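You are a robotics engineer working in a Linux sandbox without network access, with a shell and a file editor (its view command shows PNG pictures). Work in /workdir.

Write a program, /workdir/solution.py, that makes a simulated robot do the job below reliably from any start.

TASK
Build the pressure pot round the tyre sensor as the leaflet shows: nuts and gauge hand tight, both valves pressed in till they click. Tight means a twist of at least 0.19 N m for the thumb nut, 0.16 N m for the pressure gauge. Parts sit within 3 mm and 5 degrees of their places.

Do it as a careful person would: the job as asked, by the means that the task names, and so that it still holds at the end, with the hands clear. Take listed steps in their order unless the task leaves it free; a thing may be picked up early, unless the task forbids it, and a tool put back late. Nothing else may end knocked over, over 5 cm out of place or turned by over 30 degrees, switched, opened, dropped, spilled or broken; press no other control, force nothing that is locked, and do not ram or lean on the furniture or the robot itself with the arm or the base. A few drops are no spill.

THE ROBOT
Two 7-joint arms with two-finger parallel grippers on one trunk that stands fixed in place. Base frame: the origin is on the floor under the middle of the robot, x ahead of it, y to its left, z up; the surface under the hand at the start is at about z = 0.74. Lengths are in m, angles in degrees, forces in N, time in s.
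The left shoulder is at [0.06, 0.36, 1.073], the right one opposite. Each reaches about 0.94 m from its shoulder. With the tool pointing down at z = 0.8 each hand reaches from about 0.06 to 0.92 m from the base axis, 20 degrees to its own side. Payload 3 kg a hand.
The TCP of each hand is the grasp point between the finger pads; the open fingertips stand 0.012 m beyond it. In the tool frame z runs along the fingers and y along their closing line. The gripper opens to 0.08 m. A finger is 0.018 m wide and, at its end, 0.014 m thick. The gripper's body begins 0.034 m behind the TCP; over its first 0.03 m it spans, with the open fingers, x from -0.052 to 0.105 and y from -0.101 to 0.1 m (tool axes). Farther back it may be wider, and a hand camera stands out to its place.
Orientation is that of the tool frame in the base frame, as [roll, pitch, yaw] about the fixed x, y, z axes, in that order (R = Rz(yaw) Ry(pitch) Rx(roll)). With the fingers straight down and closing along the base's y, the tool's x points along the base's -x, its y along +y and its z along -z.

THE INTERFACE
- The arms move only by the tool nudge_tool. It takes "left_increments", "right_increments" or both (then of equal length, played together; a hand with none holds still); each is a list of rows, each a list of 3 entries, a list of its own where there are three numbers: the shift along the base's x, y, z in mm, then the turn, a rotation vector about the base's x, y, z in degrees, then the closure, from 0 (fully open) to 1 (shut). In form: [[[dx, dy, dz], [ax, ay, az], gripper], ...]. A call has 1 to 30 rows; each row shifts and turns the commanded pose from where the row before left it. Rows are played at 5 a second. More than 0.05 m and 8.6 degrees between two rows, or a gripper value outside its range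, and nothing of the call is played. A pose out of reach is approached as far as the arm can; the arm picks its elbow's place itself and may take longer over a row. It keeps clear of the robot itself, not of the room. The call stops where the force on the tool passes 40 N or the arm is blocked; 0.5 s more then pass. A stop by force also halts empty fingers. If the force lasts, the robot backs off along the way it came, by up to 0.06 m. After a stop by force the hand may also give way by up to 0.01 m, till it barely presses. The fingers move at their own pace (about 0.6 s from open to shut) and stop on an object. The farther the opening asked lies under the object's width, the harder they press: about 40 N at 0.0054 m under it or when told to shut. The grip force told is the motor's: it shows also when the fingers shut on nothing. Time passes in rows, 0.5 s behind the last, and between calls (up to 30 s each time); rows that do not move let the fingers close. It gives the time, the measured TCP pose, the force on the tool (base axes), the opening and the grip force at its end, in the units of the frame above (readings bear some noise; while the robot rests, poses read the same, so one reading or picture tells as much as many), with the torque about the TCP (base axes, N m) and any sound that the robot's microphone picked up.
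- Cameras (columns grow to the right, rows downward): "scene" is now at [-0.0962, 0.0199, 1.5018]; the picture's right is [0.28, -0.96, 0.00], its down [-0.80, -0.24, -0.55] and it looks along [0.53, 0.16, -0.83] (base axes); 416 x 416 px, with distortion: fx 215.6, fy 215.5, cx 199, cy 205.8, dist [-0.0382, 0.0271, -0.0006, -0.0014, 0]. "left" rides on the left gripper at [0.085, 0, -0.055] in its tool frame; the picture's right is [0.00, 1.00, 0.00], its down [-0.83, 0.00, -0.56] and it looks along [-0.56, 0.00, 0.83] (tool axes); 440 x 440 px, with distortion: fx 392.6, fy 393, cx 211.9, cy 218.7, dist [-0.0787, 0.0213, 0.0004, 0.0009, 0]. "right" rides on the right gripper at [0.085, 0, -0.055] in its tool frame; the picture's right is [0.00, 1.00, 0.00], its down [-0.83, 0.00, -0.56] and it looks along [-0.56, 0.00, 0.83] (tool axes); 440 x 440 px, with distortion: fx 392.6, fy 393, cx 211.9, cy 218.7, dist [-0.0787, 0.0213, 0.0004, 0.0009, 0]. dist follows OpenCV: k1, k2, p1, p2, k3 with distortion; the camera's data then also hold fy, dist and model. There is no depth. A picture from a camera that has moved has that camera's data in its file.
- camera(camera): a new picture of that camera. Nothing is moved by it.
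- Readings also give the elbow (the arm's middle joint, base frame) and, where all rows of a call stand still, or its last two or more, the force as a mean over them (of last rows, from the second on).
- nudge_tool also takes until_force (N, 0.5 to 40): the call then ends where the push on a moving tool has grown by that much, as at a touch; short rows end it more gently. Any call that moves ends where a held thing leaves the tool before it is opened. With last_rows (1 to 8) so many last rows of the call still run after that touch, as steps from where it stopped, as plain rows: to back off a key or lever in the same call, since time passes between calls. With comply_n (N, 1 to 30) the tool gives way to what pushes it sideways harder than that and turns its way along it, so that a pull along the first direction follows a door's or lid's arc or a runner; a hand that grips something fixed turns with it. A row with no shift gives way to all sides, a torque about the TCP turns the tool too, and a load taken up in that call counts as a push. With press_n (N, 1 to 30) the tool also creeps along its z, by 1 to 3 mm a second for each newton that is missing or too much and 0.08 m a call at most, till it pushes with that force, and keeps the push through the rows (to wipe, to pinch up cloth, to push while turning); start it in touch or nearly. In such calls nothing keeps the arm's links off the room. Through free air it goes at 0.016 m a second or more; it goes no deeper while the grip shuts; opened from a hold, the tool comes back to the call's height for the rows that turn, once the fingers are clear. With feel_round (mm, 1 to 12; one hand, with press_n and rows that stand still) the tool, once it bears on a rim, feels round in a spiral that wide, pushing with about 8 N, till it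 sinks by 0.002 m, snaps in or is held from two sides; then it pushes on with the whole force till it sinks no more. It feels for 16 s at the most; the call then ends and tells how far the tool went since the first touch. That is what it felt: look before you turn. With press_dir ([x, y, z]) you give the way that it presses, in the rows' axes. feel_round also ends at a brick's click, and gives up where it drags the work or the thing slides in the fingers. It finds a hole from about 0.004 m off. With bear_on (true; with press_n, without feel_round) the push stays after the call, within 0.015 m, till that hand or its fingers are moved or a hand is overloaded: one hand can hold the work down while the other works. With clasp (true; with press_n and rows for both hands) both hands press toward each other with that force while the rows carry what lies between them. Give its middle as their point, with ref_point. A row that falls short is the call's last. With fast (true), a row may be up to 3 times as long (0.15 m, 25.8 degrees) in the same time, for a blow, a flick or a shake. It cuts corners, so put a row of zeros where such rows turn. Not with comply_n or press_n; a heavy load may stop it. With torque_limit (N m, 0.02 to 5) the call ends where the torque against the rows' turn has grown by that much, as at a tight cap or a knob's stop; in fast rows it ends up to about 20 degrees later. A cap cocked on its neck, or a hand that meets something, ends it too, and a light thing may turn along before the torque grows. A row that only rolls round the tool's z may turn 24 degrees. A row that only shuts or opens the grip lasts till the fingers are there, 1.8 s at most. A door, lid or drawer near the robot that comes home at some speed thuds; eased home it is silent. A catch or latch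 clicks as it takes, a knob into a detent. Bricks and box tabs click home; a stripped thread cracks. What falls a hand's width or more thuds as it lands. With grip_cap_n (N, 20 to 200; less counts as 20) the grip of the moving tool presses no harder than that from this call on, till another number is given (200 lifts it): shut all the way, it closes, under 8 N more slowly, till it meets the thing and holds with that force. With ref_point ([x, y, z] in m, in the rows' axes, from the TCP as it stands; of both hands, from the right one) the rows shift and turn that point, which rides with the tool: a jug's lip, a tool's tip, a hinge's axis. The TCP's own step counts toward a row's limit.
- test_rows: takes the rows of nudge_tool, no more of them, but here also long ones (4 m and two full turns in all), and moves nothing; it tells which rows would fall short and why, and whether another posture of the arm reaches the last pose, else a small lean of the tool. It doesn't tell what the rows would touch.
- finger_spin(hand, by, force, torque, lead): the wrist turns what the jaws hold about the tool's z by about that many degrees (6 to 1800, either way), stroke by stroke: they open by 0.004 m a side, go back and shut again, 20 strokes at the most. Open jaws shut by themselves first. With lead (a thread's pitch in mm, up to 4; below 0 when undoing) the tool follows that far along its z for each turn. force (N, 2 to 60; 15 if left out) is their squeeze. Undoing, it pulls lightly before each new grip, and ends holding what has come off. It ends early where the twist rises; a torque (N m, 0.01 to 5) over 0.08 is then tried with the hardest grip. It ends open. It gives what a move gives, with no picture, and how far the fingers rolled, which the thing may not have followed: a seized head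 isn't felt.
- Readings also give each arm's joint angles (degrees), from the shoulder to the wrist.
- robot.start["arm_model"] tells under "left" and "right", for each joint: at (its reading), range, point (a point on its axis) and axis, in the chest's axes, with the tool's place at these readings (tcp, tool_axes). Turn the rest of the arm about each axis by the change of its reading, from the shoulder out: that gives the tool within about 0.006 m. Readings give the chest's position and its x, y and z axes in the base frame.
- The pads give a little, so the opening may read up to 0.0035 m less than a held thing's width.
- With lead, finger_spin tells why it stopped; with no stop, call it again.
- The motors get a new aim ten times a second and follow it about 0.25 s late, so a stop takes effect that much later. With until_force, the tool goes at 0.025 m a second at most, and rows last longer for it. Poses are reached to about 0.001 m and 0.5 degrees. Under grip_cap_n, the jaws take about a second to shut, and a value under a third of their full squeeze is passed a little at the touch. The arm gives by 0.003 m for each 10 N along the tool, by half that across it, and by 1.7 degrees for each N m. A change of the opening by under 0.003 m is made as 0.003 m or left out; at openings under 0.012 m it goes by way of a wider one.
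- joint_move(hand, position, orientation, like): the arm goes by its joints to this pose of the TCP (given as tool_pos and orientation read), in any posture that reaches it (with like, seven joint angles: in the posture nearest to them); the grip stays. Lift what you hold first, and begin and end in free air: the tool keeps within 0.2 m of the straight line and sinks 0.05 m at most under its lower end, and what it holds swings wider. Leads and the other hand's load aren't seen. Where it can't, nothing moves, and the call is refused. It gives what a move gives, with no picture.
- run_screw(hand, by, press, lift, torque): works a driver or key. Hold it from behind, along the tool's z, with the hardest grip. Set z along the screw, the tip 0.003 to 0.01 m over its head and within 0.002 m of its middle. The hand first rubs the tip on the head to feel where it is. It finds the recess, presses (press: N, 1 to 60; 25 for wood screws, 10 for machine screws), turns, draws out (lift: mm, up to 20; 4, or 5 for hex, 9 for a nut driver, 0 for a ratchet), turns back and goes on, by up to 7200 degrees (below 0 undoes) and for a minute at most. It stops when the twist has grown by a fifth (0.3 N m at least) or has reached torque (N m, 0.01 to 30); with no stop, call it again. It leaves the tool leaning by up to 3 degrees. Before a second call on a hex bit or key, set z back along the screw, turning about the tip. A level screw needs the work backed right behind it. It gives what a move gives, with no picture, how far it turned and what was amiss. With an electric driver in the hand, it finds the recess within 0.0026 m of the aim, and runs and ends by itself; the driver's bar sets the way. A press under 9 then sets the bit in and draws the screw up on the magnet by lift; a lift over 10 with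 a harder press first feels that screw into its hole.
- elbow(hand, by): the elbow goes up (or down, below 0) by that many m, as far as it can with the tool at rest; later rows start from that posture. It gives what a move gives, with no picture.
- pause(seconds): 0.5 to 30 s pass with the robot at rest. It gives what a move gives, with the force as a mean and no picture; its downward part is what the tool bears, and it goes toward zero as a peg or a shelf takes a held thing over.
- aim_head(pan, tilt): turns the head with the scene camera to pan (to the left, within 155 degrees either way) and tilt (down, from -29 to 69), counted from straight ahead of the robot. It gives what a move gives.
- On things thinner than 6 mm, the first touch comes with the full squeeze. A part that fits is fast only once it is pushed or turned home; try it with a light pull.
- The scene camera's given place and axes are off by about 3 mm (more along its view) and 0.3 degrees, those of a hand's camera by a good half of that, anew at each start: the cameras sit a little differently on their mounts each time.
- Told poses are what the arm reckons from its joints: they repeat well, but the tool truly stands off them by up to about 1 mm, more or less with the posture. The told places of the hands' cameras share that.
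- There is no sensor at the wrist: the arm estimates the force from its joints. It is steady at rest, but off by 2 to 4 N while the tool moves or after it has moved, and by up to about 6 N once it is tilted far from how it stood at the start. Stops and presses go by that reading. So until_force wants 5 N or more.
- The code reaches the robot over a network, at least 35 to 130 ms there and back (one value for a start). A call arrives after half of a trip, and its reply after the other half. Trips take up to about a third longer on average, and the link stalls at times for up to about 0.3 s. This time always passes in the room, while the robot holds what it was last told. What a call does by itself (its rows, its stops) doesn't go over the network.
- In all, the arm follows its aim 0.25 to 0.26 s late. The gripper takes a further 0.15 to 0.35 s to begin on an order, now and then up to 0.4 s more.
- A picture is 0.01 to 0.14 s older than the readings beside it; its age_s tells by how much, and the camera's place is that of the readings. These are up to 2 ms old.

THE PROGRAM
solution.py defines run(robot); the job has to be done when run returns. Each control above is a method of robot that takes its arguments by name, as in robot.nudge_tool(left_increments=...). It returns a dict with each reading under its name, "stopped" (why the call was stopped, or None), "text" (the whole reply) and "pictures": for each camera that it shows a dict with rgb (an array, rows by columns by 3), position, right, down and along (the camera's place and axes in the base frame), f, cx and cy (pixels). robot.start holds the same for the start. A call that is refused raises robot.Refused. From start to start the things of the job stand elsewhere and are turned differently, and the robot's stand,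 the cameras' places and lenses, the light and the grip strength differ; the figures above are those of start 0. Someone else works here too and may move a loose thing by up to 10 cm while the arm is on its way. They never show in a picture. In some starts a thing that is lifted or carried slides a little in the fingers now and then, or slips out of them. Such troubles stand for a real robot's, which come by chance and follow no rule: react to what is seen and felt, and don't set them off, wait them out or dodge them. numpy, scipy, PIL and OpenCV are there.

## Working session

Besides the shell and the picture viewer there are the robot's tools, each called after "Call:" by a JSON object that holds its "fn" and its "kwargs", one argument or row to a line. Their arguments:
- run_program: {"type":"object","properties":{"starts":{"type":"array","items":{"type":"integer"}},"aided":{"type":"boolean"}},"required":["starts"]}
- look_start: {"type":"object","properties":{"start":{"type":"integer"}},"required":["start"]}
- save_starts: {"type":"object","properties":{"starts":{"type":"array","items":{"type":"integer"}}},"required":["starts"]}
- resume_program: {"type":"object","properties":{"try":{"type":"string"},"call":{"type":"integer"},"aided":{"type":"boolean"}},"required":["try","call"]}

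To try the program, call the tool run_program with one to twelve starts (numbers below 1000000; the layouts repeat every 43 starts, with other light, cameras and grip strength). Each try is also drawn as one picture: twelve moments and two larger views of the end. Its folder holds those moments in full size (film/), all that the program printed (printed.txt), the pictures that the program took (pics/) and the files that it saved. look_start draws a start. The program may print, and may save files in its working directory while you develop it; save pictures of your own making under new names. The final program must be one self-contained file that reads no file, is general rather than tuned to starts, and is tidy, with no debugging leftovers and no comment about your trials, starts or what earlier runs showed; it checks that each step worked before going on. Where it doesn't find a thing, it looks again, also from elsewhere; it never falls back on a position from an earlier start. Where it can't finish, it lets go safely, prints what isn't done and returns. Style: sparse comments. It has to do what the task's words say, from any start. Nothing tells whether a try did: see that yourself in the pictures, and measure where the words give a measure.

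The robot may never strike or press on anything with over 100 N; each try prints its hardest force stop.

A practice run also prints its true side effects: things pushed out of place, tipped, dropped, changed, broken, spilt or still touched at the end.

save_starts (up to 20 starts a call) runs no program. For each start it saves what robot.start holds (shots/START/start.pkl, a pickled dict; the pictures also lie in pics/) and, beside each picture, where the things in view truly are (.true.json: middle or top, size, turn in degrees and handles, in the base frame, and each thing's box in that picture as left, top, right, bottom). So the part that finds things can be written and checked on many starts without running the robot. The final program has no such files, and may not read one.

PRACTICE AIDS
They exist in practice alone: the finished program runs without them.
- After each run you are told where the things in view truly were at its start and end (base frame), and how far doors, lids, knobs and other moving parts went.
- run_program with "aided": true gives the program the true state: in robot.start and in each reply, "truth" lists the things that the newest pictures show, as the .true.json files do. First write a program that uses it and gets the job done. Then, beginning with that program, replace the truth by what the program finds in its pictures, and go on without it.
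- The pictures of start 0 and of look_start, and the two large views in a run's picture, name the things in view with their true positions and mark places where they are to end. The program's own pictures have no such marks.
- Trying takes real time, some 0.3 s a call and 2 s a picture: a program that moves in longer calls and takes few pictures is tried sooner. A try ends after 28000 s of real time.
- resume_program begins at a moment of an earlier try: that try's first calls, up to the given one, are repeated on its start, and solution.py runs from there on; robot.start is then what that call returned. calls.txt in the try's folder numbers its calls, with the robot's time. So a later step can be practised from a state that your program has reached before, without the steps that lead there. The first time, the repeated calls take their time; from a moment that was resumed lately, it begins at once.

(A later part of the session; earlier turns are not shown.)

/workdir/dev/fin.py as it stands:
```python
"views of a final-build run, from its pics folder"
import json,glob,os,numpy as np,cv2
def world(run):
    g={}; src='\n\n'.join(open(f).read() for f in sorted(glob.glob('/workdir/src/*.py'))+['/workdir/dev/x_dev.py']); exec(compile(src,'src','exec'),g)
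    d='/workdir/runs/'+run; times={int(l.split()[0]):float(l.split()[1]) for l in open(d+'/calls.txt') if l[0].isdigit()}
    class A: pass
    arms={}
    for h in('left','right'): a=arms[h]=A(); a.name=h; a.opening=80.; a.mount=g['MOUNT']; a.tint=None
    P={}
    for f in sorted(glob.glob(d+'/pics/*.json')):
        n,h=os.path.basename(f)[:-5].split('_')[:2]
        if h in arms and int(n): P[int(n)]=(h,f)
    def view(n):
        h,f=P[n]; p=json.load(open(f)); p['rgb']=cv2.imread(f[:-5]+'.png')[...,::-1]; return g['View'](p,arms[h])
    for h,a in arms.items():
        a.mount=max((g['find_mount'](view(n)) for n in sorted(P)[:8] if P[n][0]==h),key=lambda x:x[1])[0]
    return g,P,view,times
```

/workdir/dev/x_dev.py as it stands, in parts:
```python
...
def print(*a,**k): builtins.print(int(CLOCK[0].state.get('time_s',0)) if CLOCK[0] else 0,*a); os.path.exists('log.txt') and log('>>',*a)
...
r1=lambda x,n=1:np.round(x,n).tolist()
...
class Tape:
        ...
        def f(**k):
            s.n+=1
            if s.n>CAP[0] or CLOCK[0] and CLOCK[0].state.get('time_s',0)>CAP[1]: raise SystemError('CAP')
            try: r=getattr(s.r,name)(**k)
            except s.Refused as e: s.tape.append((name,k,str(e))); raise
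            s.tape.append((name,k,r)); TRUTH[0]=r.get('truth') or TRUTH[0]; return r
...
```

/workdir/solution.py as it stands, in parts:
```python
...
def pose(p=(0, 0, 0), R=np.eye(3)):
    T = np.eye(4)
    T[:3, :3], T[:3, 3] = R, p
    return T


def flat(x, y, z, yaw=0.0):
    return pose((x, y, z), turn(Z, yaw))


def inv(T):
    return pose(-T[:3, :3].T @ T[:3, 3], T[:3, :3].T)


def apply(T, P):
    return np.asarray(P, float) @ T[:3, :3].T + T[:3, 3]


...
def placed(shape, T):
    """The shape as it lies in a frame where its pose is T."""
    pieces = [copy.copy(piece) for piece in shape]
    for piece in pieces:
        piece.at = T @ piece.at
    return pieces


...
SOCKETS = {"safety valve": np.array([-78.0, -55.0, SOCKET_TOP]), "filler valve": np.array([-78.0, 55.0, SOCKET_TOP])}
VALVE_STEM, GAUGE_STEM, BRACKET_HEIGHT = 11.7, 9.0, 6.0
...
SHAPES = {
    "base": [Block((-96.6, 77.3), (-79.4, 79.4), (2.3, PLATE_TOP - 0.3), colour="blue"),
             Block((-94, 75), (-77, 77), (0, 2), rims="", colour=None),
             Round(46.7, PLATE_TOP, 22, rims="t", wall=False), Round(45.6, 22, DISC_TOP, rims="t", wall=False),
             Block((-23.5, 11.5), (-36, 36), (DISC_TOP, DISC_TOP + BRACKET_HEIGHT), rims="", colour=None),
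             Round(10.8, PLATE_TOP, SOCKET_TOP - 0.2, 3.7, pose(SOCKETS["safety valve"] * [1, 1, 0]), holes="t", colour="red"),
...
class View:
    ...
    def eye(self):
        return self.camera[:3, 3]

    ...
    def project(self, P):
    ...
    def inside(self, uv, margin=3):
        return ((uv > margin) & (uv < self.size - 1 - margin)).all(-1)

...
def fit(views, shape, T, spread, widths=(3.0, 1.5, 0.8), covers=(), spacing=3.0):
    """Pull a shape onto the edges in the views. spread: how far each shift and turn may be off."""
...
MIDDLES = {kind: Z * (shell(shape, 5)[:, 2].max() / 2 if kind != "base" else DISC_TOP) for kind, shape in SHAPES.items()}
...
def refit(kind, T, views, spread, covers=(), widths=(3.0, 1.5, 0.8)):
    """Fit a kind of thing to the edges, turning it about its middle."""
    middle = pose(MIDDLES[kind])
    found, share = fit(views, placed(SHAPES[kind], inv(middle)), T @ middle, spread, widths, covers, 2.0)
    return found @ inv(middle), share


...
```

View /workdir/v/m.jpg

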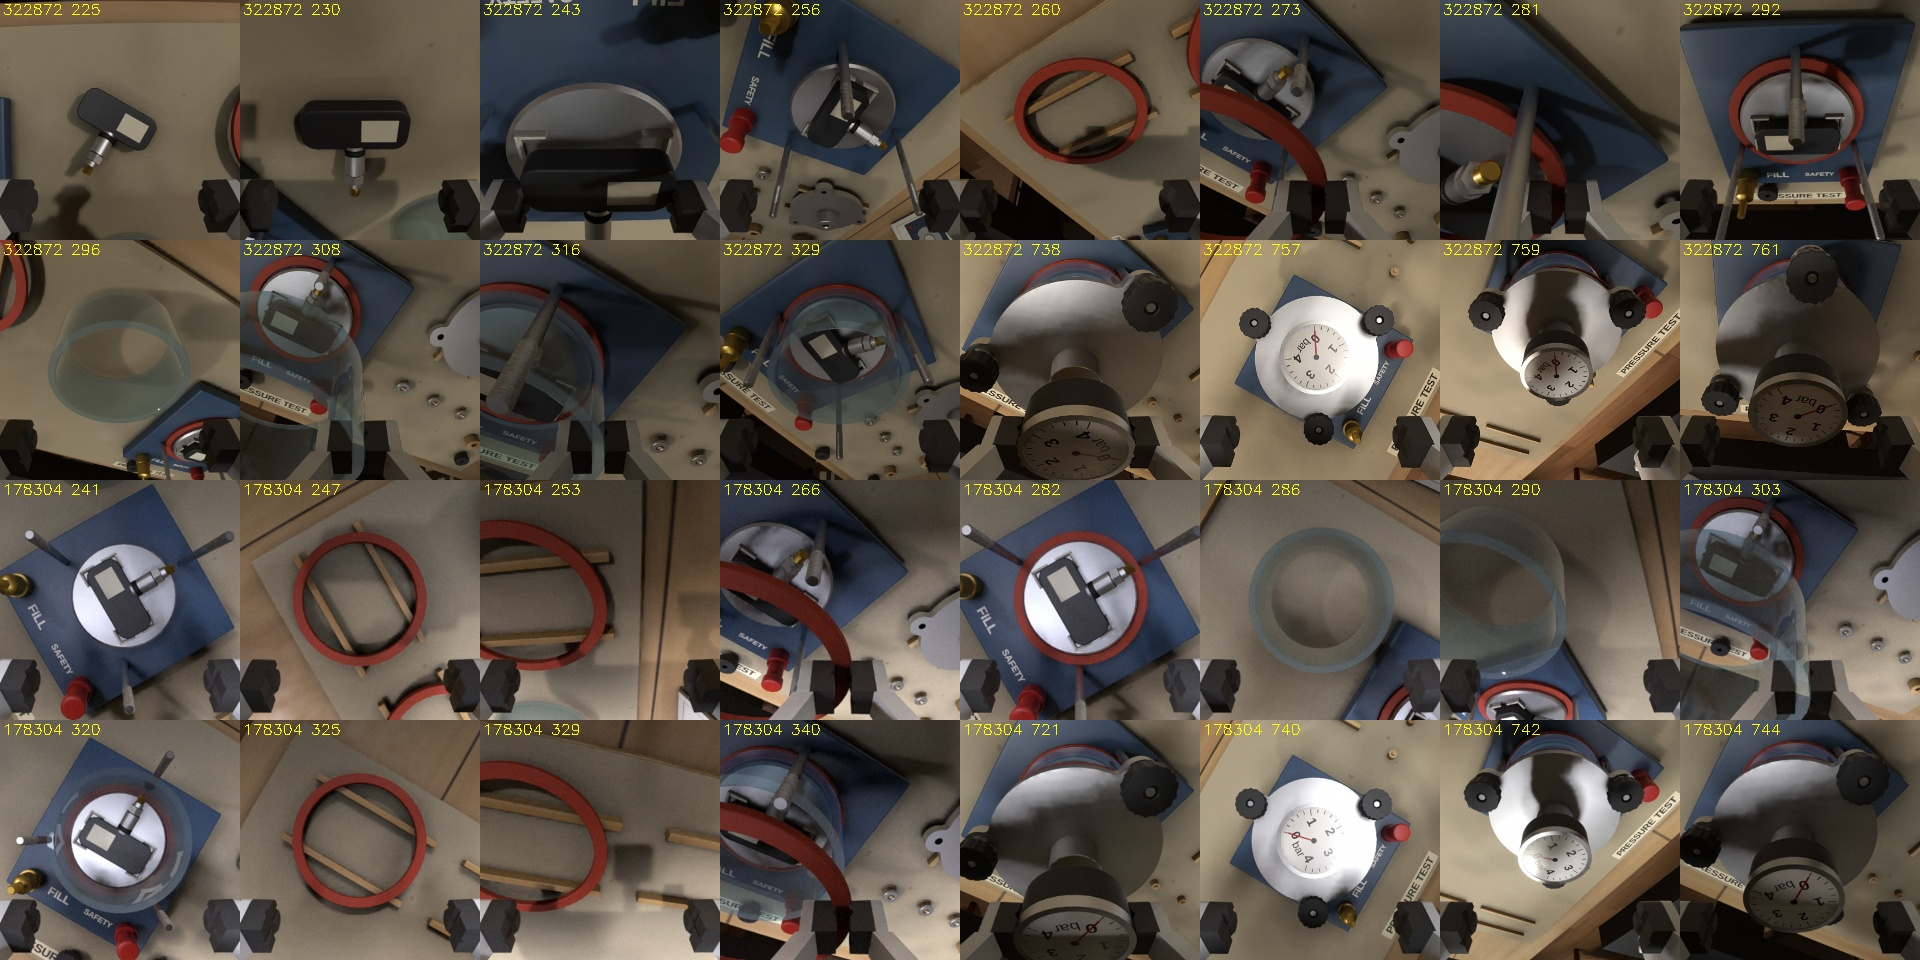

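Call:
{"fn": "run_program", "kwargs": {
  "starts": [670579,84188,367173,615041]
}}

```text
start 670579: the program ran to its end; ended at 1999 s after 870 calls; force stops 0; side effects: none; picture: runs/049_start670579/film.png
truly, at the start (base frame, m): pot base middle [0.509, 0.151, 0.804], turned -90.0 degrees; sealed tyre sensor middle [0.353, 0.304, 0.764], turned 120.0 degrees; rubber seal middle [0.604, 0.48, 0.761], turned -90.0 degrees; pot tube middle [0.599, 0.335, 0.778], turned -90.0 degrees; rubber seal middle [0.454, 0.481, 0.761], turned -90.0 degrees; pot lid middle [0.606, -0.04, 0.773], turned -90.0 degrees; thumb nut middle [0.338, -0.214, 0.752], turned 95.0 degrees; thumb nut middle [0.363, 0.186, 0.758], turned -149.0 degrees; thumb nut middle [0.427, -0.221, 0.758], turned 61.0 degrees; pressure gauge middle [0.546, -0.223, 0.771], turned -12.0 degrees; filler valve middle [0.49, -0.213, 0.76], turned 61.0 degrees; safety valve middle [0.409, -0.156, 0.76], turned 12.0 degrees; beige parts board middle [0.519, 0.15, 0.753], turned -90.0 degrees; pressure pot leaflet middle [0.831, 0.16, 0.873], turned -86.0 degrees
truly, at the end (base frame, m): pot base middle [0.507, 0.15, 0.804], turned -90.0 degrees; pot tube middle [0.517, 0.15, 0.799], turned 5.0 degrees; rubber seal middle [0.516, 0.15, 0.769], turned -150.0 degrees; pot lid middle [0.512, 0.143, 0.846], turned 150.0 degrees; thick washer middle [0.486, 0.098, 0.841], turned -127.0 degrees; thumb nut middle [0.486, 0.098, 0.85], turned 177.0 degrees; pressure gauge middle [0.516, 0.15, 0.87], turned -151.0 degrees; filler valve middle [0.439, 0.206, 0.793], turned 99.0 degrees; safety valve middle [0.438, 0.096, 0.788], turned -64.0 degrees
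safety valve: the safety valve slipped out of the fingers
seal: the seal slipped out of the fingers
seal: the seal slipped out of the fingers
seal: the seal slipped out of the fingers
seal: the seal does not sit in its place
the nut has been moved
nut: tightened with 0.37 N m
nut: tightened with 0.33 N m
nut: tightened with 0.42 N m
gauge: tightened with 0.32 N m
The pot is built.

start 84188: the program ran to its end; ended at 1659 s after 700 calls; force stops 0; side effects: none; picture: runs/049_start84188/film.png
truly, at the start (base frame, m): pot base middle [0.509, 0.15, 0.804], turned -90.0 degrees; sealed tyre sensor middle [0.353, 0.303, 0.764], turned 120.0 degrees; rubber seal middle [0.605, 0.48, 0.761], turned -90.0 degrees; pot tube middle [0.599, 0.335, 0.778], turned -90.0 degrees; rubber seal middle [0.455, 0.48, 0.761], turned -90.0 degrees; pot lid middle [0.606, -0.04, 0.773], turned -90.0 degrees; thumb nut middle [0.338, -0.214, 0.752], turned 95.0 degrees; thumb nut middle [0.363, 0.186, 0.758], turned -149.0 degrees; thumb nut middle [0.427, -0.221, 0.758], turned 61.0 degrees; pressure gauge middle [0.546, -0.223, 0.771], turned -12.0 degrees; filler valve middle [0.49, -0.214, 0.76], turned 61.0 degrees; safety valve middle [0.409, -0.156, 0.76], turned 12.0 degrees; beige parts board middle [0.519, 0.15, 0.753], turned -90.0 degrees; pressure pot leaflet middle [0.831, 0.159, 0.873], turned -86.0 degrees
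truly, at the end (base frame, m): pot base middle [0.507, 0.15, 0.804], turned -90.0 degrees; rubber seal middle [0.517, 0.15, 0.769], turned -127.0 degrees; pot tube middle [0.516, 0.151, 0.799], turned 48.0 degrees; pot lid middle [0.512, 0.157, 0.846], turned 30.0 degrees; thick washer middle [0.485, 0.097, 0.841], turned -175.0 degrees; thumb nut middle [0.486, 0.098, 0.85], turned 172.0 degrees; thumb nut middle [0.486, 0.203, 0.85], turned 31.0 degrees; pressure gauge middle [0.516, 0.15, 0.87], turned -164.0 degrees; safety valve middle [0.438, 0.096, 0.788], turned -139.0 degrees
nut: tightened with 0.36 N m
nut: tightened with 0.44 N m
nut: tightened with 0.50 N m
gauge: tightened with 0.35 N m
The pot is built.

start 367173: the program ran to its end; ended at 1621 s after 688 calls; force stops 0; side effects: none; picture: runs/049_start367173/film.png
truly, at the start (base frame, m): pot base middle [0.601, 0.051, 0.804], turned -92.0 degrees; sealed tyre sensor middle [0.448, 0.02, 0.764], turned 67.0 degrees; rubber seal middle [0.706, 0.378, 0.761], turned -92.0 degrees; pot tube middle [0.696, 0.233, 0.778], turned -92.0 degrees; rubber seal middle [0.556, 0.383, 0.761], turned -92.0 degrees; pot lid middle [0.692, -0.142, 0.773], turned -92.0 degrees; thumb nut middle [0.551, 0.173, 0.758], turned -3.0 degrees; thumb nut middle [0.46, -0.323, 0.758], turned -163.0 degrees; thumb nut middle [0.528, -0.173, 0.758], turned -5.0 degrees; pressure gauge middle [0.694, -0.282, 0.776], turned -92.0 degrees; filler valve middle [0.446, -0.149, 0.76], turned 60.0 degrees; safety valve middle [0.503, -0.295, 0.76], turned -52.0 degrees; beige parts board middle [0.61, 0.051, 0.753], turned -92.0 degrees
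truly, at the end (base frame, m): pot base middle [0.599, 0.05, 0.804], turned -92.0 degrees; sealed tyre sensor middle [0.621, 0.049, 0.79], turned -92.0 degrees; rubber seal middle [0.609, 0.05, 0.829], turned -99.0 degrees; pot tube middle [0.609, 0.049, 0.799], turned -99.0 degrees; rubber seal middle [0.608, 0.05, 0.769], turned -129.0 degrees; pot lid middle [0.617, 0.049, 0.846], turned -92.0 degrees; thick washer middle [0.669, 0.047, 0.841], turned -116.0 degrees; thick washer middle [0.58, 0.103, 0.841], turned -9.0 degrees; thumb nut middle [0.58, 0.104, 0.85], turned 89.0 degrees; thumb nut middle [0.576, -0.002, 0.85], turned -145.0 degrees; thumb nut middle [0.67, 0.047, 0.85], turned 134.0 degrees; pressure gauge middle [0.609, 0.049, 0.87], turned 42.0 degrees; filler valve middle [0.533, 0.108, 0.793], turned -18.0 degrees; safety valve middle [0.528, -0.002, 0.788], turned -102.0 degrees
nut: tightened with 0.23 N m
nut: tightened with 0.41 N m
nut: tightened with 0.34 N m
gauge: tightened with 0.38 N m
The pot is built.

start 615041: the program ran to its end; ended at 1758 s after 711 calls; force stops 0; side effects: none; picture: runs/049_start615041/film.png
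truly, at the start (base frame, m): pot base middle [0.603, 0.142, 0.804], turned -89.0 degrees; sealed tyre sensor middle [0.46, 0.331, 0.764], turned -99.0 degrees; rubber seal middle [0.692, 0.474, 0.761], turned -89.0 degrees; pot tube middle [0.709, 0.315, 0.778], turned -22.0 degrees; rubber seal middle [0.542, 0.471, 0.761], turned -89.0 degrees; pot lid middle [0.704, -0.046, 0.773], turned -89.0 degrees; thick washer middle [0.58, -0.008, 0.76], turned -89.0 degrees; thick washer middle [0.581, -0.063, 0.76], turned -89.0 degrees; thick washer middle [0.582, -0.118, 0.76], turned -89.0 degrees; thumb nut middle [0.486, 0.14, 0.758], turned -115.0 degrees; thumb nut middle [0.763, 0.117, 0.758], turned -75.0 degrees; thumb nut middle [0.438, 0.012, 0.752], turned -81.0 degrees; pressure gauge middle [0.713, -0.186, 0.776], turned -89.0 degrees; filler valve middle [0.509, -0.093, 0.76], turned 41.0 degrees; safety valve middle [0.435, -0.215, 0.759], turned 17.0 degrees; beige parts board middle [0.613, 0.142, 0.753], turned -89.0 degrees
truly, at the end (base frame, m): pot base middle [0.601, 0.142, 0.804], turned -90.0 degrees; rubber seal middle [0.612, 0.141, 0.829], turned -108.0 degrees; pot tube middle [0.61, 0.141, 0.799], turned 9.0 degrees; rubber seal middle [0.611, 0.142, 0.769], turned 97.0 degrees; pot lid middle [0.606, 0.135, 0.846], turned 150.0 degrees; thick washer middle [0.581, 0.089, 0.841], turned -53.0 degrees; thumb nut middle [0.581, 0.089, 0.85], turned -122.0 degrees; thumb nut middle [0.58, 0.194, 0.85], turned -115.0 degrees; pressure gauge middle [0.61, 0.142, 0.87], turned 39.0 degrees; filler valve middle [0.533, 0.196, 0.793], turned 175.0 degrees; safety valve middle [0.533, 0.086, 0.788], turned -116.0 degrees
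nut: tightened with 0.39 N m
nut: tightened with 0.46 N m
nut: tightened with 0.46 N m
gauge: tightened with 0.22 N m
The pot is built.
```

```bash
cd /workdir/dev; export PYTHONPATH=.:$PYTHONPATH OFFLINE=1; python3 sealchk.py 049_start670579 507 150 -90; python3 sealchk.py 049_start84188 507 150 -90; grep -n "tightened with" -B48 -A6 ../solution.py; cat > /tmp/m3.py <<'E'
from fin import *
import sys
rows=[]
for run in sys.argv[1:]:
    g,P,view,times=world(run)
    ns=sorted(P)
    ims=[]
    for n in ns[-4:]:
        im=cv2.resize(view(n).rgb[...,::-1].astype(np.uint8),(400,400)); cv2.putText(im,'%s %d'%(run[-6:],n),(2,14),0,.5,(0,255,255),1); ims.append(im)
    rows.append(np.hstack(ims))
cv2.imwrite('/workdir/v/m.jpg',np.vstack(rows))
E
python3 /tmp/m3.py 049_start670579 049_start84188 049_start367173 049_start615041
```

```text
049_start670579 11 views: seal16 [-0.5, 0.2] (0.55) | tube21 [-0.1, 0.3] (0.59) | seal76 [-0.7, -0.0] (0.62)
049_start84188 12 views: seal16 [-0.1, -0.0] (0.62) | tube21 [-0.4, 0.4] (0.68) | seal76 [-1.0, 0.1] (0.64)
2081-
2082-    def regrip(self, thing):
2083-        """Bring open fingers round a thing that is on its thread."""
2084-        plan = min((self.plan_take(arm, thing, thing.T, HOLDS[thing.kind][0]) for arm in self.arms),
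2085-                   key=lambda plan: plan.cost + gap(plan.arm.aim[:3, 3], thing.centre) / 300)
2086-        if not np.isfinite(plan.cost):
2087-            raise Unreachable(f"there is no way to turn the {thing.kind}")
2088-        arm, tool = plan.arm, pose(R=plan.spin) @ plan.hold.tool
2089-        self.travel(arm, ahead(thing.T @ tool, -STANDOFF / 2))
2090-        self.sight_base([arm.picture()])
2091-        arm.grip(plan.hold.gape)
2092-        if arm.guarded(thing.T @ tool, 9):
2093-            self.release(arm, plan.hold.gape)
2094-            raise Trouble(f"the fingers met something on the way to the {thing.kind}")
2095-        arm.trim(thing.T @ tool, 0.5, 2)
2096-        return arm
2097-
2098-    def run_down(self, arm, thing, by=np.inf):
2099-        """Turn the thing between the fingers by about this much, or until it meets its seat."""
2100-        for _ in range(4):
2101-            reply = self.link.call("finger_spin", hand=arm.name, by=min(by, 1800), lead=1.0, force=30, torque=TIGHT[thing.kind] + 0.05)
2102-            arm.aim, arm.closure = arm.tool, 1 - arm.opening / 80
2103-            by -= reply.get("fingers rolled", 0)
2104-            if reply["stopped"] or by < 90:
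2105-                break
2106-        self.release(arm, min(arm.opening + 4, 80))
2107-        if by >= 90 and "torque" not in (reply["stopped"] or ""):
2108-            raise Trouble(f"the {thing.kind} does not run down to a stop: {reply['stopped']}")
2109-
2110-    def tighten(self, thing, seat):
2111-        """Turn on with the hardest grip; the twist on the thing is what the wrist's reading loses as the jaws open."""
2112-        arm, kind, twists = self.regrip(thing), thing.kind, []
2113-        gape = HOLDS[kind][0].gape - 6
2114-        while len(twists) < 8 and max(twists, default=0) < TIGHT[kind] + TWIST_MARGINS[kind]:
2115-            if arm.chain.roll_room(arm.joints)[0] < 50:
2116-                arm.follow([arm.aim @ pose(R=turn(Z, -20 * k)) for k in range(1, 7)])
2117-            arm.grip(0, grip_cap_n=200)
2118-            if not HOLDS[kind][0].fits(arm.opening):
2119-                break
2120-            rolled = [arm.aim @ pose(R=turn(Z, STROKES[kind] * min(k, 6) / 6)) for k in range(1, 9)]
2121-            arm.play(rolled)
2122-            held = arm.reading("torque")[2]
2123-            arm.grip(gape)
2124-            twists.append(held - arm.reading("torque")[2])
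2125-        self.release(arm, gape)
2126-        if max(twists, default=0) < TIGHT[kind] + TWIST_MARGINS[kind] / 3:
2127-            self.check_thread(thing, seat)
2128-            raise Trouble(f"the {kind} has not come tight")
2129:        print(f"{kind}: tightened with {max(twists):.2f} N m")
2130-
2131-    def steps(self):
2132-        """Each part in turn with its place on the base, how it is put there and how that is finished and checked."""
2133-        top = LID_LEVEL + LID_PLATE
2134-        return [*[(kind, place - VALVE_STEM * Z, self.put_valve, self.press_home) for kind, place in SOCKETS.items()],
2135-                ("sensor", (-6, 0, DISC_TOP), self.put_sensor, self.check_seat),
```

View /workdir/v/m.jpg

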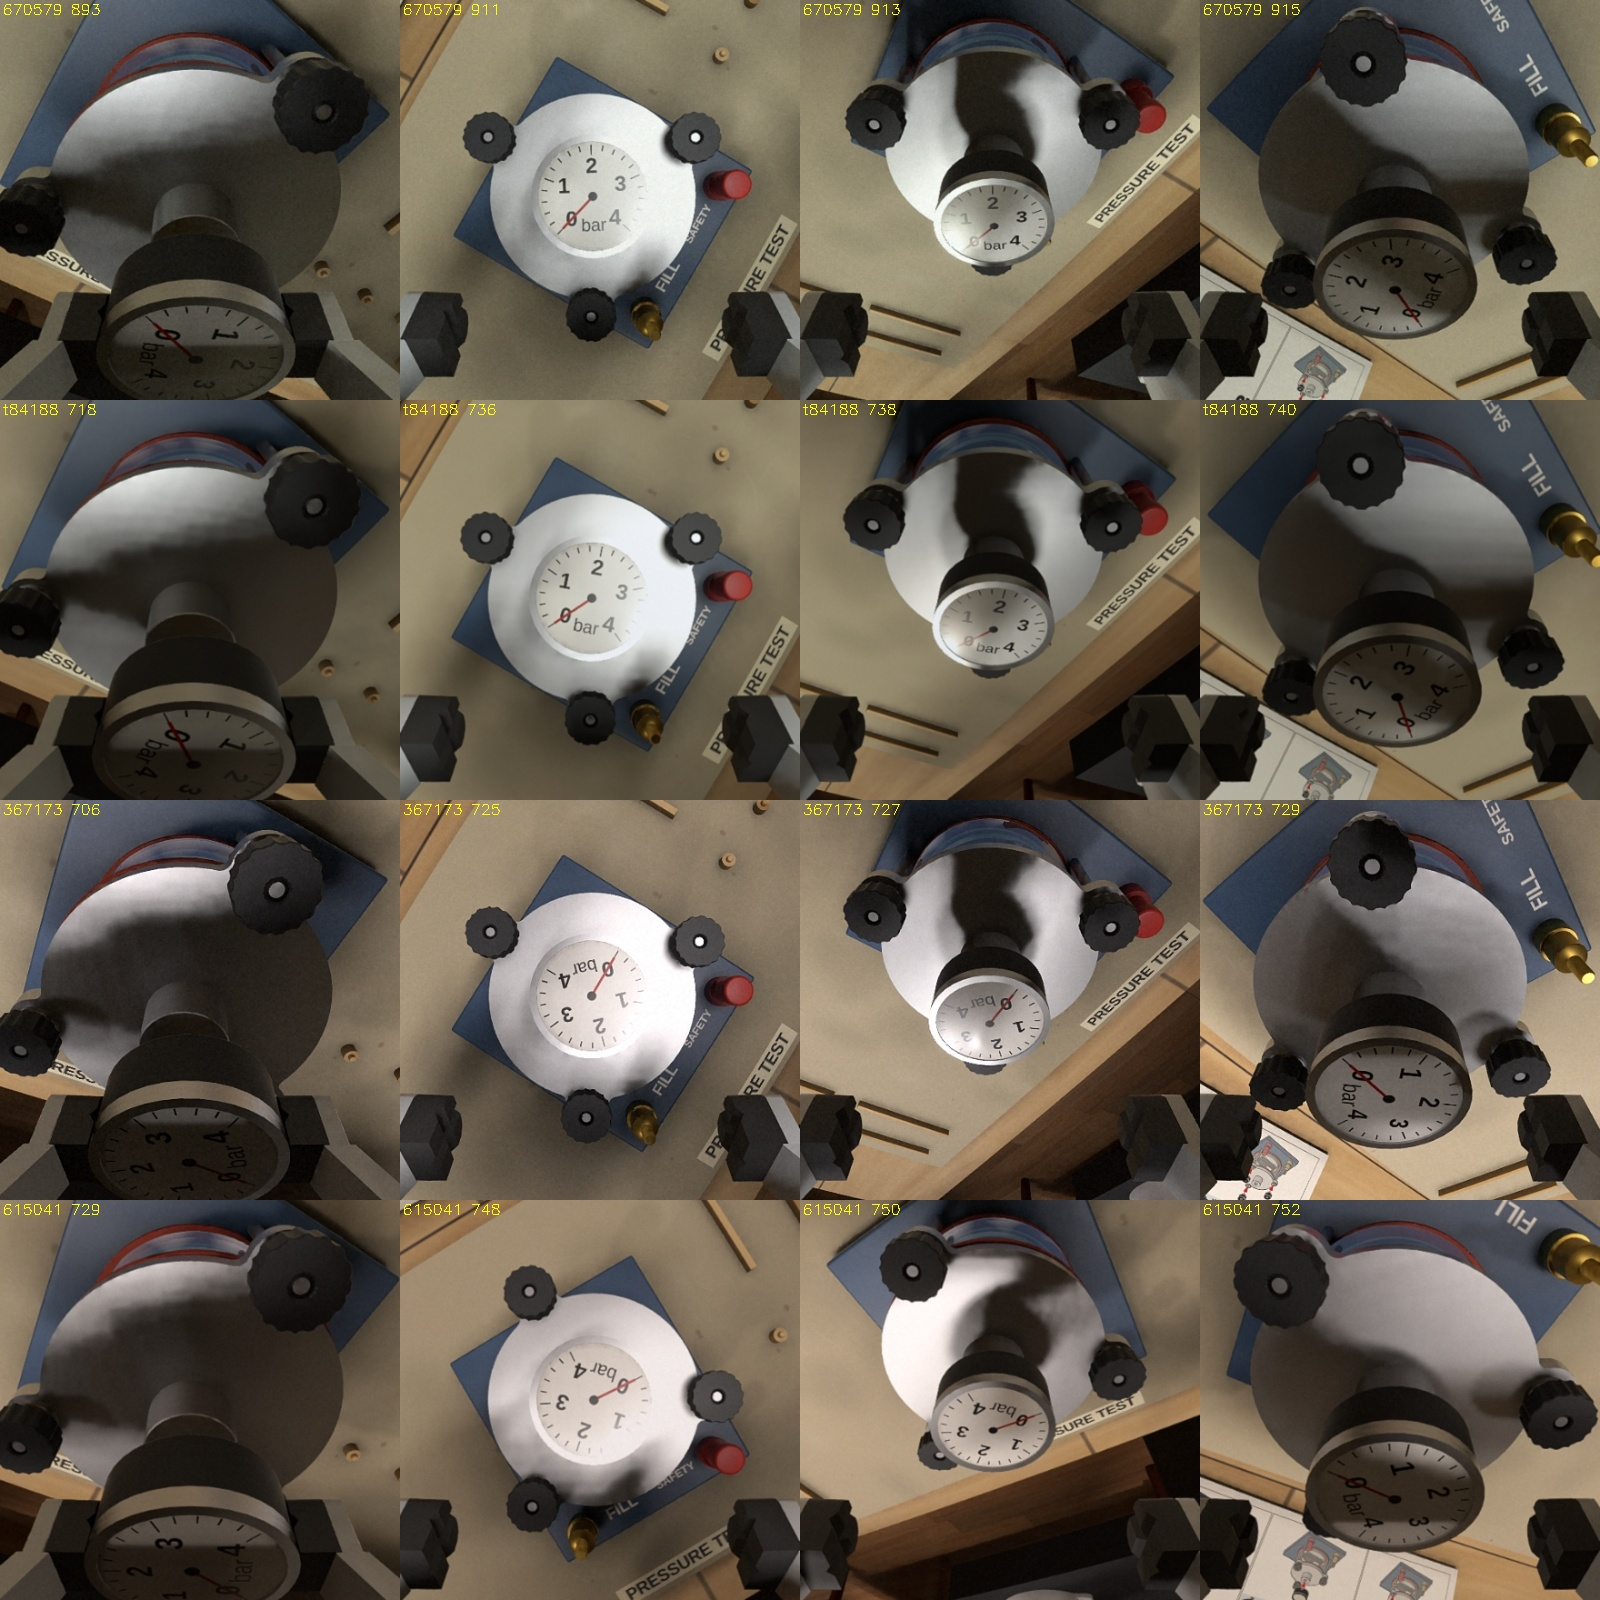

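```bash
cd /workdir/runs; grep -n "TIGHT =\|TWIST_MARGINS =\|STROKES =" ../solution.py; for r in 047_* 048_* 049_*; do echo $r clicks $(grep -ci click $r/calls.txt) cracks $(grep -ci crack $r/calls.txt) thuds $(grep -ci thud $r/calls.txt); done; head -c 1500 049_start367173/calls.txt; echo; grep -n "finger_spin" 049_start367173/calls.txt | cut -c1-260; grep -n "def press_home" -A32 ../solution.py
```

```text
1828:TIGHT = {"nut": 0.19, "gauge": 0.16}
1829:TWIST_MARGINS = {"nut": 0.085, "gauge": 0.06}
1830:STROKES = {"nut": 24, "gauge": 3}
047_start272309 clicks 0 cracks 0 thuds 0
047_start786490 clicks 0 cracks 0 thuds 0
047_start935722 clicks 0 cracks 0 thuds 0
047_start95169 clicks 0 cracks 0 thuds 0
048_start178304 clicks 0 cracks 0 thuds 0
048_start179845 clicks 0 cracks 0 thuds 0
048_start322872 clicks 0 cracks 0 thuds 0
048_start801522 clicks 0 cracks 0 thuds 0
049_start367173 clicks 0 cracks 0 thuds 0
049_start615041 clicks 0 cracks 0 thuds 0
049_start670579 clicks 0 cracks 0 thuds 0
049_start84188 clicks 0 cracks 0 thuds 0
1 2.6 s nudge_tool
2 4.8 s nudge_tool
3 5.9 s aim_head
4 6.0 s camera
5 8.6 s nudge_tool
6 8.7 s camera
7 10.1 s nudge_tool
8 10.2 s camera
9 13.0 s nudge_tool
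10 13.1 s camera
11 15.5 s nudge_tool
12 15.6 s camera
13 18.4 s nudge_tool
14 21.1 s nudge_tool
15 21.1 s camera
16 23.4 s nudge_tool
17 23.5 s camera
18 25.4 s nudge_tool
19 25.5 s camera
20 27.2 s nudge_tool
21 27.3 s camera
22 46.3 s nudge_tool
23 46.4 s camera
24 48.7 s nudge_tool
25 48.8 s camera
26 61.7 s nudge_tool
27 64.9 s nudge_tool
28 65.0 s camera
29 68.3 s nudge_tool
30 68.4 s camera
31 103.4 s nudge_tool
32 103.5 s camera
33 105.1 s nudge_tool
34 105.9 s nudge_tool
35 108.3 s nudge_tool
36 109.7 s nudge_tool
37 110.5 s nudge_tool
38 111.7 s nudge_tool
39 113.1 s nudge_tool
40 119.7 s nudge_tool
41 119.7 s camera
42 120.6 s nudge_tool
43 122.3 s nudge_tool
44 123.1 s nudge_tool
45 124.3 s nudge_tool
46 125.3 s nudge_tool
47 126.3 s nudge_tool
48 127.9 s nudge_tool
49 131.4 s nudge_tool
50 131.5 s camera
51 134.7 s nudge_tool
52 134.8 s camera
53 144.7 s nudge_tool
54 144.8 s camera
55 146.6 s nudge_tool
56 147.4 s nudge_tool
57 149.8 s nudge_tool
58 151.2 s nudge_tool
59 152.0 s nudge_tool
60 152.8 s nudge_tool
61 153.9 s nudge_tool
62 155.3 s nudge_tool
63 162.3 s nudge_tool
64 164.7 s nudge_tool
65 164.8 s camera
66 165.8 s nudge_tool
67 165.9 s camera
68 166.9 s nudge_tool
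69 167.7 s nudge_tool
70 168.5 s nudge_tool
71 169.3 s nudge_tool
72 171.5 s nudge_tool
73 188.7 s nudge_tool
74 190.6 s nudge_tool
445:445 839.4 s finger_spin
446:446 902.8 s finger_spin
485:485 1025.6 s finger_spin
486:486 1088.2 s finger_spin
526:526 1214.7 s finger_spin
527:527 1276.8 s finger_spin
542:542 1318.3 s finger_spin
553:553 1347.8 s finger_spin
563:563 1374.5 s finger_spin
666:666 1591.2 s finger_spin
1974:    def press_home(self, valve, seat):
1975-        """Push a valve that stands in its socket with shut fingers, bringing it upright on the way."""
1976-        length = 2 * MIDDLES[valve.kind]
1977-        top = apply(valve.T, length)
1978-        arm, T = self.fingertip_pose([top], -2 * Z, [valve])
1979-        self.travel(arm, shifted(T, 25 * Z))
1980-        view = arm.picture()
1981-        self.sight_base([view])
1982-        T = shifted(T, apply(valve.T, length) - top)
1983-        pivot = pose(2 * Z)
1984-        stance, share = fit([view], placed(valve.shape, inv(pivot)), shifted(valve.T, 5.5 * Z) @ pivot, [0.3, 0.3, 0.8, 4, 4, 0],
1985-                            (6, 4, 2, 1.2, 0.8), [self.base.body], 2)
1986-        lean = (apply(stance @ inv(pivot), length) - apply(valve.T, length)) * [1, 1, 0]
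1987-        if share < 0.35:
1988-            valve.seat = None
1989-            raise Gone(f"the {valve.kind} does not stand in its socket")
1990-        arm.grip(0)
1991-        arm.line(shifted(T, lean + 12 * Z))
1992-        arm.trim(shifted(T, lean + 12 * Z))
1993-        heard, slack = len(self.link.sounds), arm.reading("force")[2]
1994-        arm.guarded(shifted(arm.aim, -14 * Z), 6, 1.5)
1995-        arm.play(between(arm.aim, shifted(arm.aim, -3 * Z), 1))
1996-        sways = [1.8 * heading(a) for a in range(0, 720, 120)]
1997-        aside = np.zeros(3)
1998-        for _ in range(20):
1999-            push = arm.reading("force")[2] - slack
2000-            if push > 29:
2001-                if not sways:
2002-                    break
2003-                aside = sways.pop()
2004-            drift = (T[:3, 3] + aside - arm.tool[:3, 3]) * [1, 1, 0]
2005-            reply = arm.play(between(arm.aim, shifted(arm.aim, np.clip(0.8 * drift, -2, 2) - np.clip((32 - push) / 3, 0, 2.5) * Z), 1.2))
2006-            if reply["stopped"] or self.link.sounds[heard:] or arm.tool[2, 3] < T[2, 3] - 4:
```

```bash
cd /workdir; sed -n 2006,2022p solution.py; sed -n 535,640p runs/049_start367173/calls.txt | awk '{printf "%s:%s:%s  ", $1,$2,substr($4,1,5)}'; echo; grep -n "def snug" -A22 solution.py
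```

```text
            if reply["stopped"] or self.link.sounds[heard:] or arm.tool[2, 3] < T[2, 3] - 4:
                break
        proud = arm.tool[2, 3] - T[2, 3]
        arm.line(shifted(T, 30 * Z), 8)
        arm.grip(80)
        if not (abs(proud) < 2 or self.link.sounds[heard:] and abs(proud) < 3.5):
            valve.seat = seat if -3.5 < proud < 9 else None
            raise Trouble(f"the {valve.kind} did not click")

    def put_sensor(self, sensor, seat):
        arm, seat = self.bring(sensor, seat, 7, 0.5)
        self.slide_on(arm, seat, 6, 0.8)
        self.let_go(arm, seat)

    def put_ring(self, ring, seat):
        entry = ROD_TOP - seat[2, 3]
        drop = DISC_TOP - PLATE_TOP - 1 if seat[2, 3] < PLATE_TOP + 1 else 0.3
535:1285.8:camer  536:1290.0:nudge  537:1290.1:camer  538:1291.7:nudge  539:1293.5:nudge  540:1294.2:nudge  541:1295.0:nudge  542:1318.3:finge  543:1319.6:nudge  544:1320.6:nudge  545:1321.6:nudge  546:1322.8:nudge  547:1326.2:nudge  548:1326.2:camer  549:1327.9:nudge  550:1329.7:nudge  551:1330.5:nudge  552:1331.2:nudge  553:1347.8:finge  554:1349.1:nudge  555:1350.3:nudge  556:1351.4:nudge  557:1352.6:nudge  558:1354.3:nudge  559:1354.4:camer  560:1355.9:nudge  561:1357.8:nudge  562:1358.6:nudge  563:1374.5:finge  564:1375.7:nudge  565:1376.9:nudge  566:1377.9:nudge  567:1379.1:nudge  568:1381.4:nudge  569:1381.4:camer  570:1383.0:nudge  571:1384.8:nudge  572:1385.6:nudge  573:1386.4:nudge  574:1387.6:nudge  575:1389.8:nudge  576:1391.3:nudge  577:1392.5:nudge  578:1394.7:nudge  579:1395.9:nudge  580:1397.1:nudge  581:1399.3:nudge  582:1400.5:nudge  583:1401.7:nudge  584:1403.8:nudge  585:1404.8:nudge  586:1406.7:nudge  587:1407.9:nudge  588:1410.1:nudge  589:1411.6:nudge  590:1412.8:nudge  591:1415.1:nudge  592:1416.3:nudge  593:1417.3:nudge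  594:1419.5:nudge  595:1421.0:nudge  596:1422.0:nudge  597:1424.2:nudge  598:1425.7:nudge  599:1426.5:nudge  600:1427.6:nudge  601:1428.6:nudge  602:1430.2:nudge  603:1437.0:nudge  604:1438.0:nudge  605:1438.1:camer  606:1440.3:nudge  607:1442.1:nudge  608:1442.8:nudge  609:1443.6:nudge  610:1444.8:nudge  611:1447.0:nudge  612:1448.2:nudge  613:1449.4:nudge  614:1451.6:nudge  615:1452.8:nudge  616:1454.0:nudge  617:1456.2:nudge  618:1457.4:nudge  619:1458.2:nudge  620:1459.0:nudge  621:1460.1:nudge  622:1461.1:nudge  623:1462.8:nudge  624:1465.5:nudge  625:1465.6:camer  626:1467.6:nudge  627:1469.4:nudge  628:1470.2:nudge  629:1471.4:nudge  630:1473.6:nudge  631:1474.5:nudge  632:1475.3:nudge  633:1476.1:nudge  634:1477.1:nudge  635:1478.2:nudge  636:1480.0:nudge  637:1482.6:nudge  638:1482.7:camer  639:1484.7:nudge  640:1484.8:camer  
2041:    def snug(self, thing, seat):
2042-        self.run_down(self.regrip(thing), thing)
2043-
2044-    def check_thread(self, thing, seat):
2045-        """Make sure that a nut or the gauge is on its thread and down at its seat."""
2046-        for attempt in range(2):
2047-            if attempt:
2048-                self.snug(thing, seat)
2049-            off = self.inspect(thing)
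2050-            if np.linalg.norm(off[:2, 3]) > 3 or angle(off[:3, 2], Z) > 8:
2051-                thing.seat = None
2052-                raise Trouble(f"the {thing.kind} is not on its thread")
2053-            thing.seat = shifted(thing.seat, off[2, 3] * Z)
2054-            thing.T = self.base.T @ thing.seat
2055-            if thing.seat[2, 3] < seat[2, 3] + 2.5:
2056-                return
2057-        raise Trouble(f"the {thing.kind} does not come down on its seat")
2058-
2059-    def start_thread(self, thing, seat):
2060-        """Set a nut or the gauge on its thread and give it its first turn."""
2061-        entry = (ROD_TOP if thing.kind == "nut" else LID_LEVEL + LID_TOP) - seat[2, 3]
2062-        arm, seat = self.bring(thing, seat, entry)
2063-        if self.lower(arm, seat, 2) > entry - (4 if thing.kind == "nut" else 0.5):
```

```bash
cd /workdir/dev; export PYTHONPATH=.:$PYTHONPATH OFFLINE=1; cat > /tmp/m4.py <<'E'
from fin import *
import sys
rows=[]
for run,(a,b) in (('049_start670579',(380,660)),('049_start84188',(290,440)),('049_start615041',(290,450))):
    g,P,view,times=world(run)
    ns=[n for n in sorted(P) if a<=n<=b]
    sel=[ns[int(round(k))] for k in np.linspace(0,len(ns)-1,16)]
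    ims=[]
    for n in sel:
        im=cv2.resize(view(n).rgb[...,::-1].astype(np.uint8),(240,240)); cv2.putText(im,'%s %d'%(run[-6:],n),(2,14),0,.5,(0,255,255),1); ims.append(im)
    rows+= [np.hstack(ims[:8]),np.hstack(ims[8:16])]
cv2.imwrite('/workdir/v/m.jpg',np.vstack(rows))
E
python3 /tmp/m4.py
cat > /tmp/vchk.py <<'E'
from fin import *
import sys
g,P,view,times=world(sys.argv[1]); globals().update({k:v for k,v in g.items() if k not in('world','view','times','P','print')})
x,y,yaw=map(float,sys.argv[2:5]); B0=flat(x,y,751,yaw+90)@pose(10*X)
V=[]
for n in sorted(P)[-16:]:
    v=view(n)
    if not v.inside(v.project(apply(B0,60*Z)),-60): continue
    m=pose(MIDDLES['base']); cov=[(SHAPES[k],B0@pose(z*Z)) for k,z in(('seal',16),('seal',76),('lid',81))]
    T,s=fit([v],placed(SHAPES['base'],inv(m)),B0@m,[1.5,1.5,.4,.05,.05,.7],(4,2,1.2,.8),cov,2)
    if s<.45: continue
    B=T@inv(m); v.camera=inv(B)@v.camera; v.covers=[(sh,inv(B)@U) for sh,U in v.covers]; V.append(v)
cov=[(SHAPES['base'],np.eye(4)),(SHAPES['lid'],pose(81*Z))]
for kind,place in SOCKETS.items():
    S=np.array(place)-VALVE_STEM*Z
    T,s=max((refit(kind,pose(S+dz*Z),V,[.3,.3,3,.5,.5,2],cov,(4,2,1.2,.8)) for dz in (0,2.5,5)),key=lambda f:f[1])
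    print(sys.argv[1],kind,r1(T[:3,3]-S),round(s,2))
E
python3 /tmp/vchk.py 049_start84188 507 150 -90; python3 /tmp/vchk.py 049_start670579 507 150 -90; cmp /workdir/solution.py /tmp/final_1405.py && echo same
```

```text
049_start84188 safety valve [0.1, -0.0, -0.6] 0.59
049_start84188 filler valve [-0.1, -0.1, 0.0] 0.65
049_start670579 safety valve [-0.1, -0.0, -0.8] 0.6
049_start670579 filler valve [-0.1, -0.0, -0.1] 0.58
same
```

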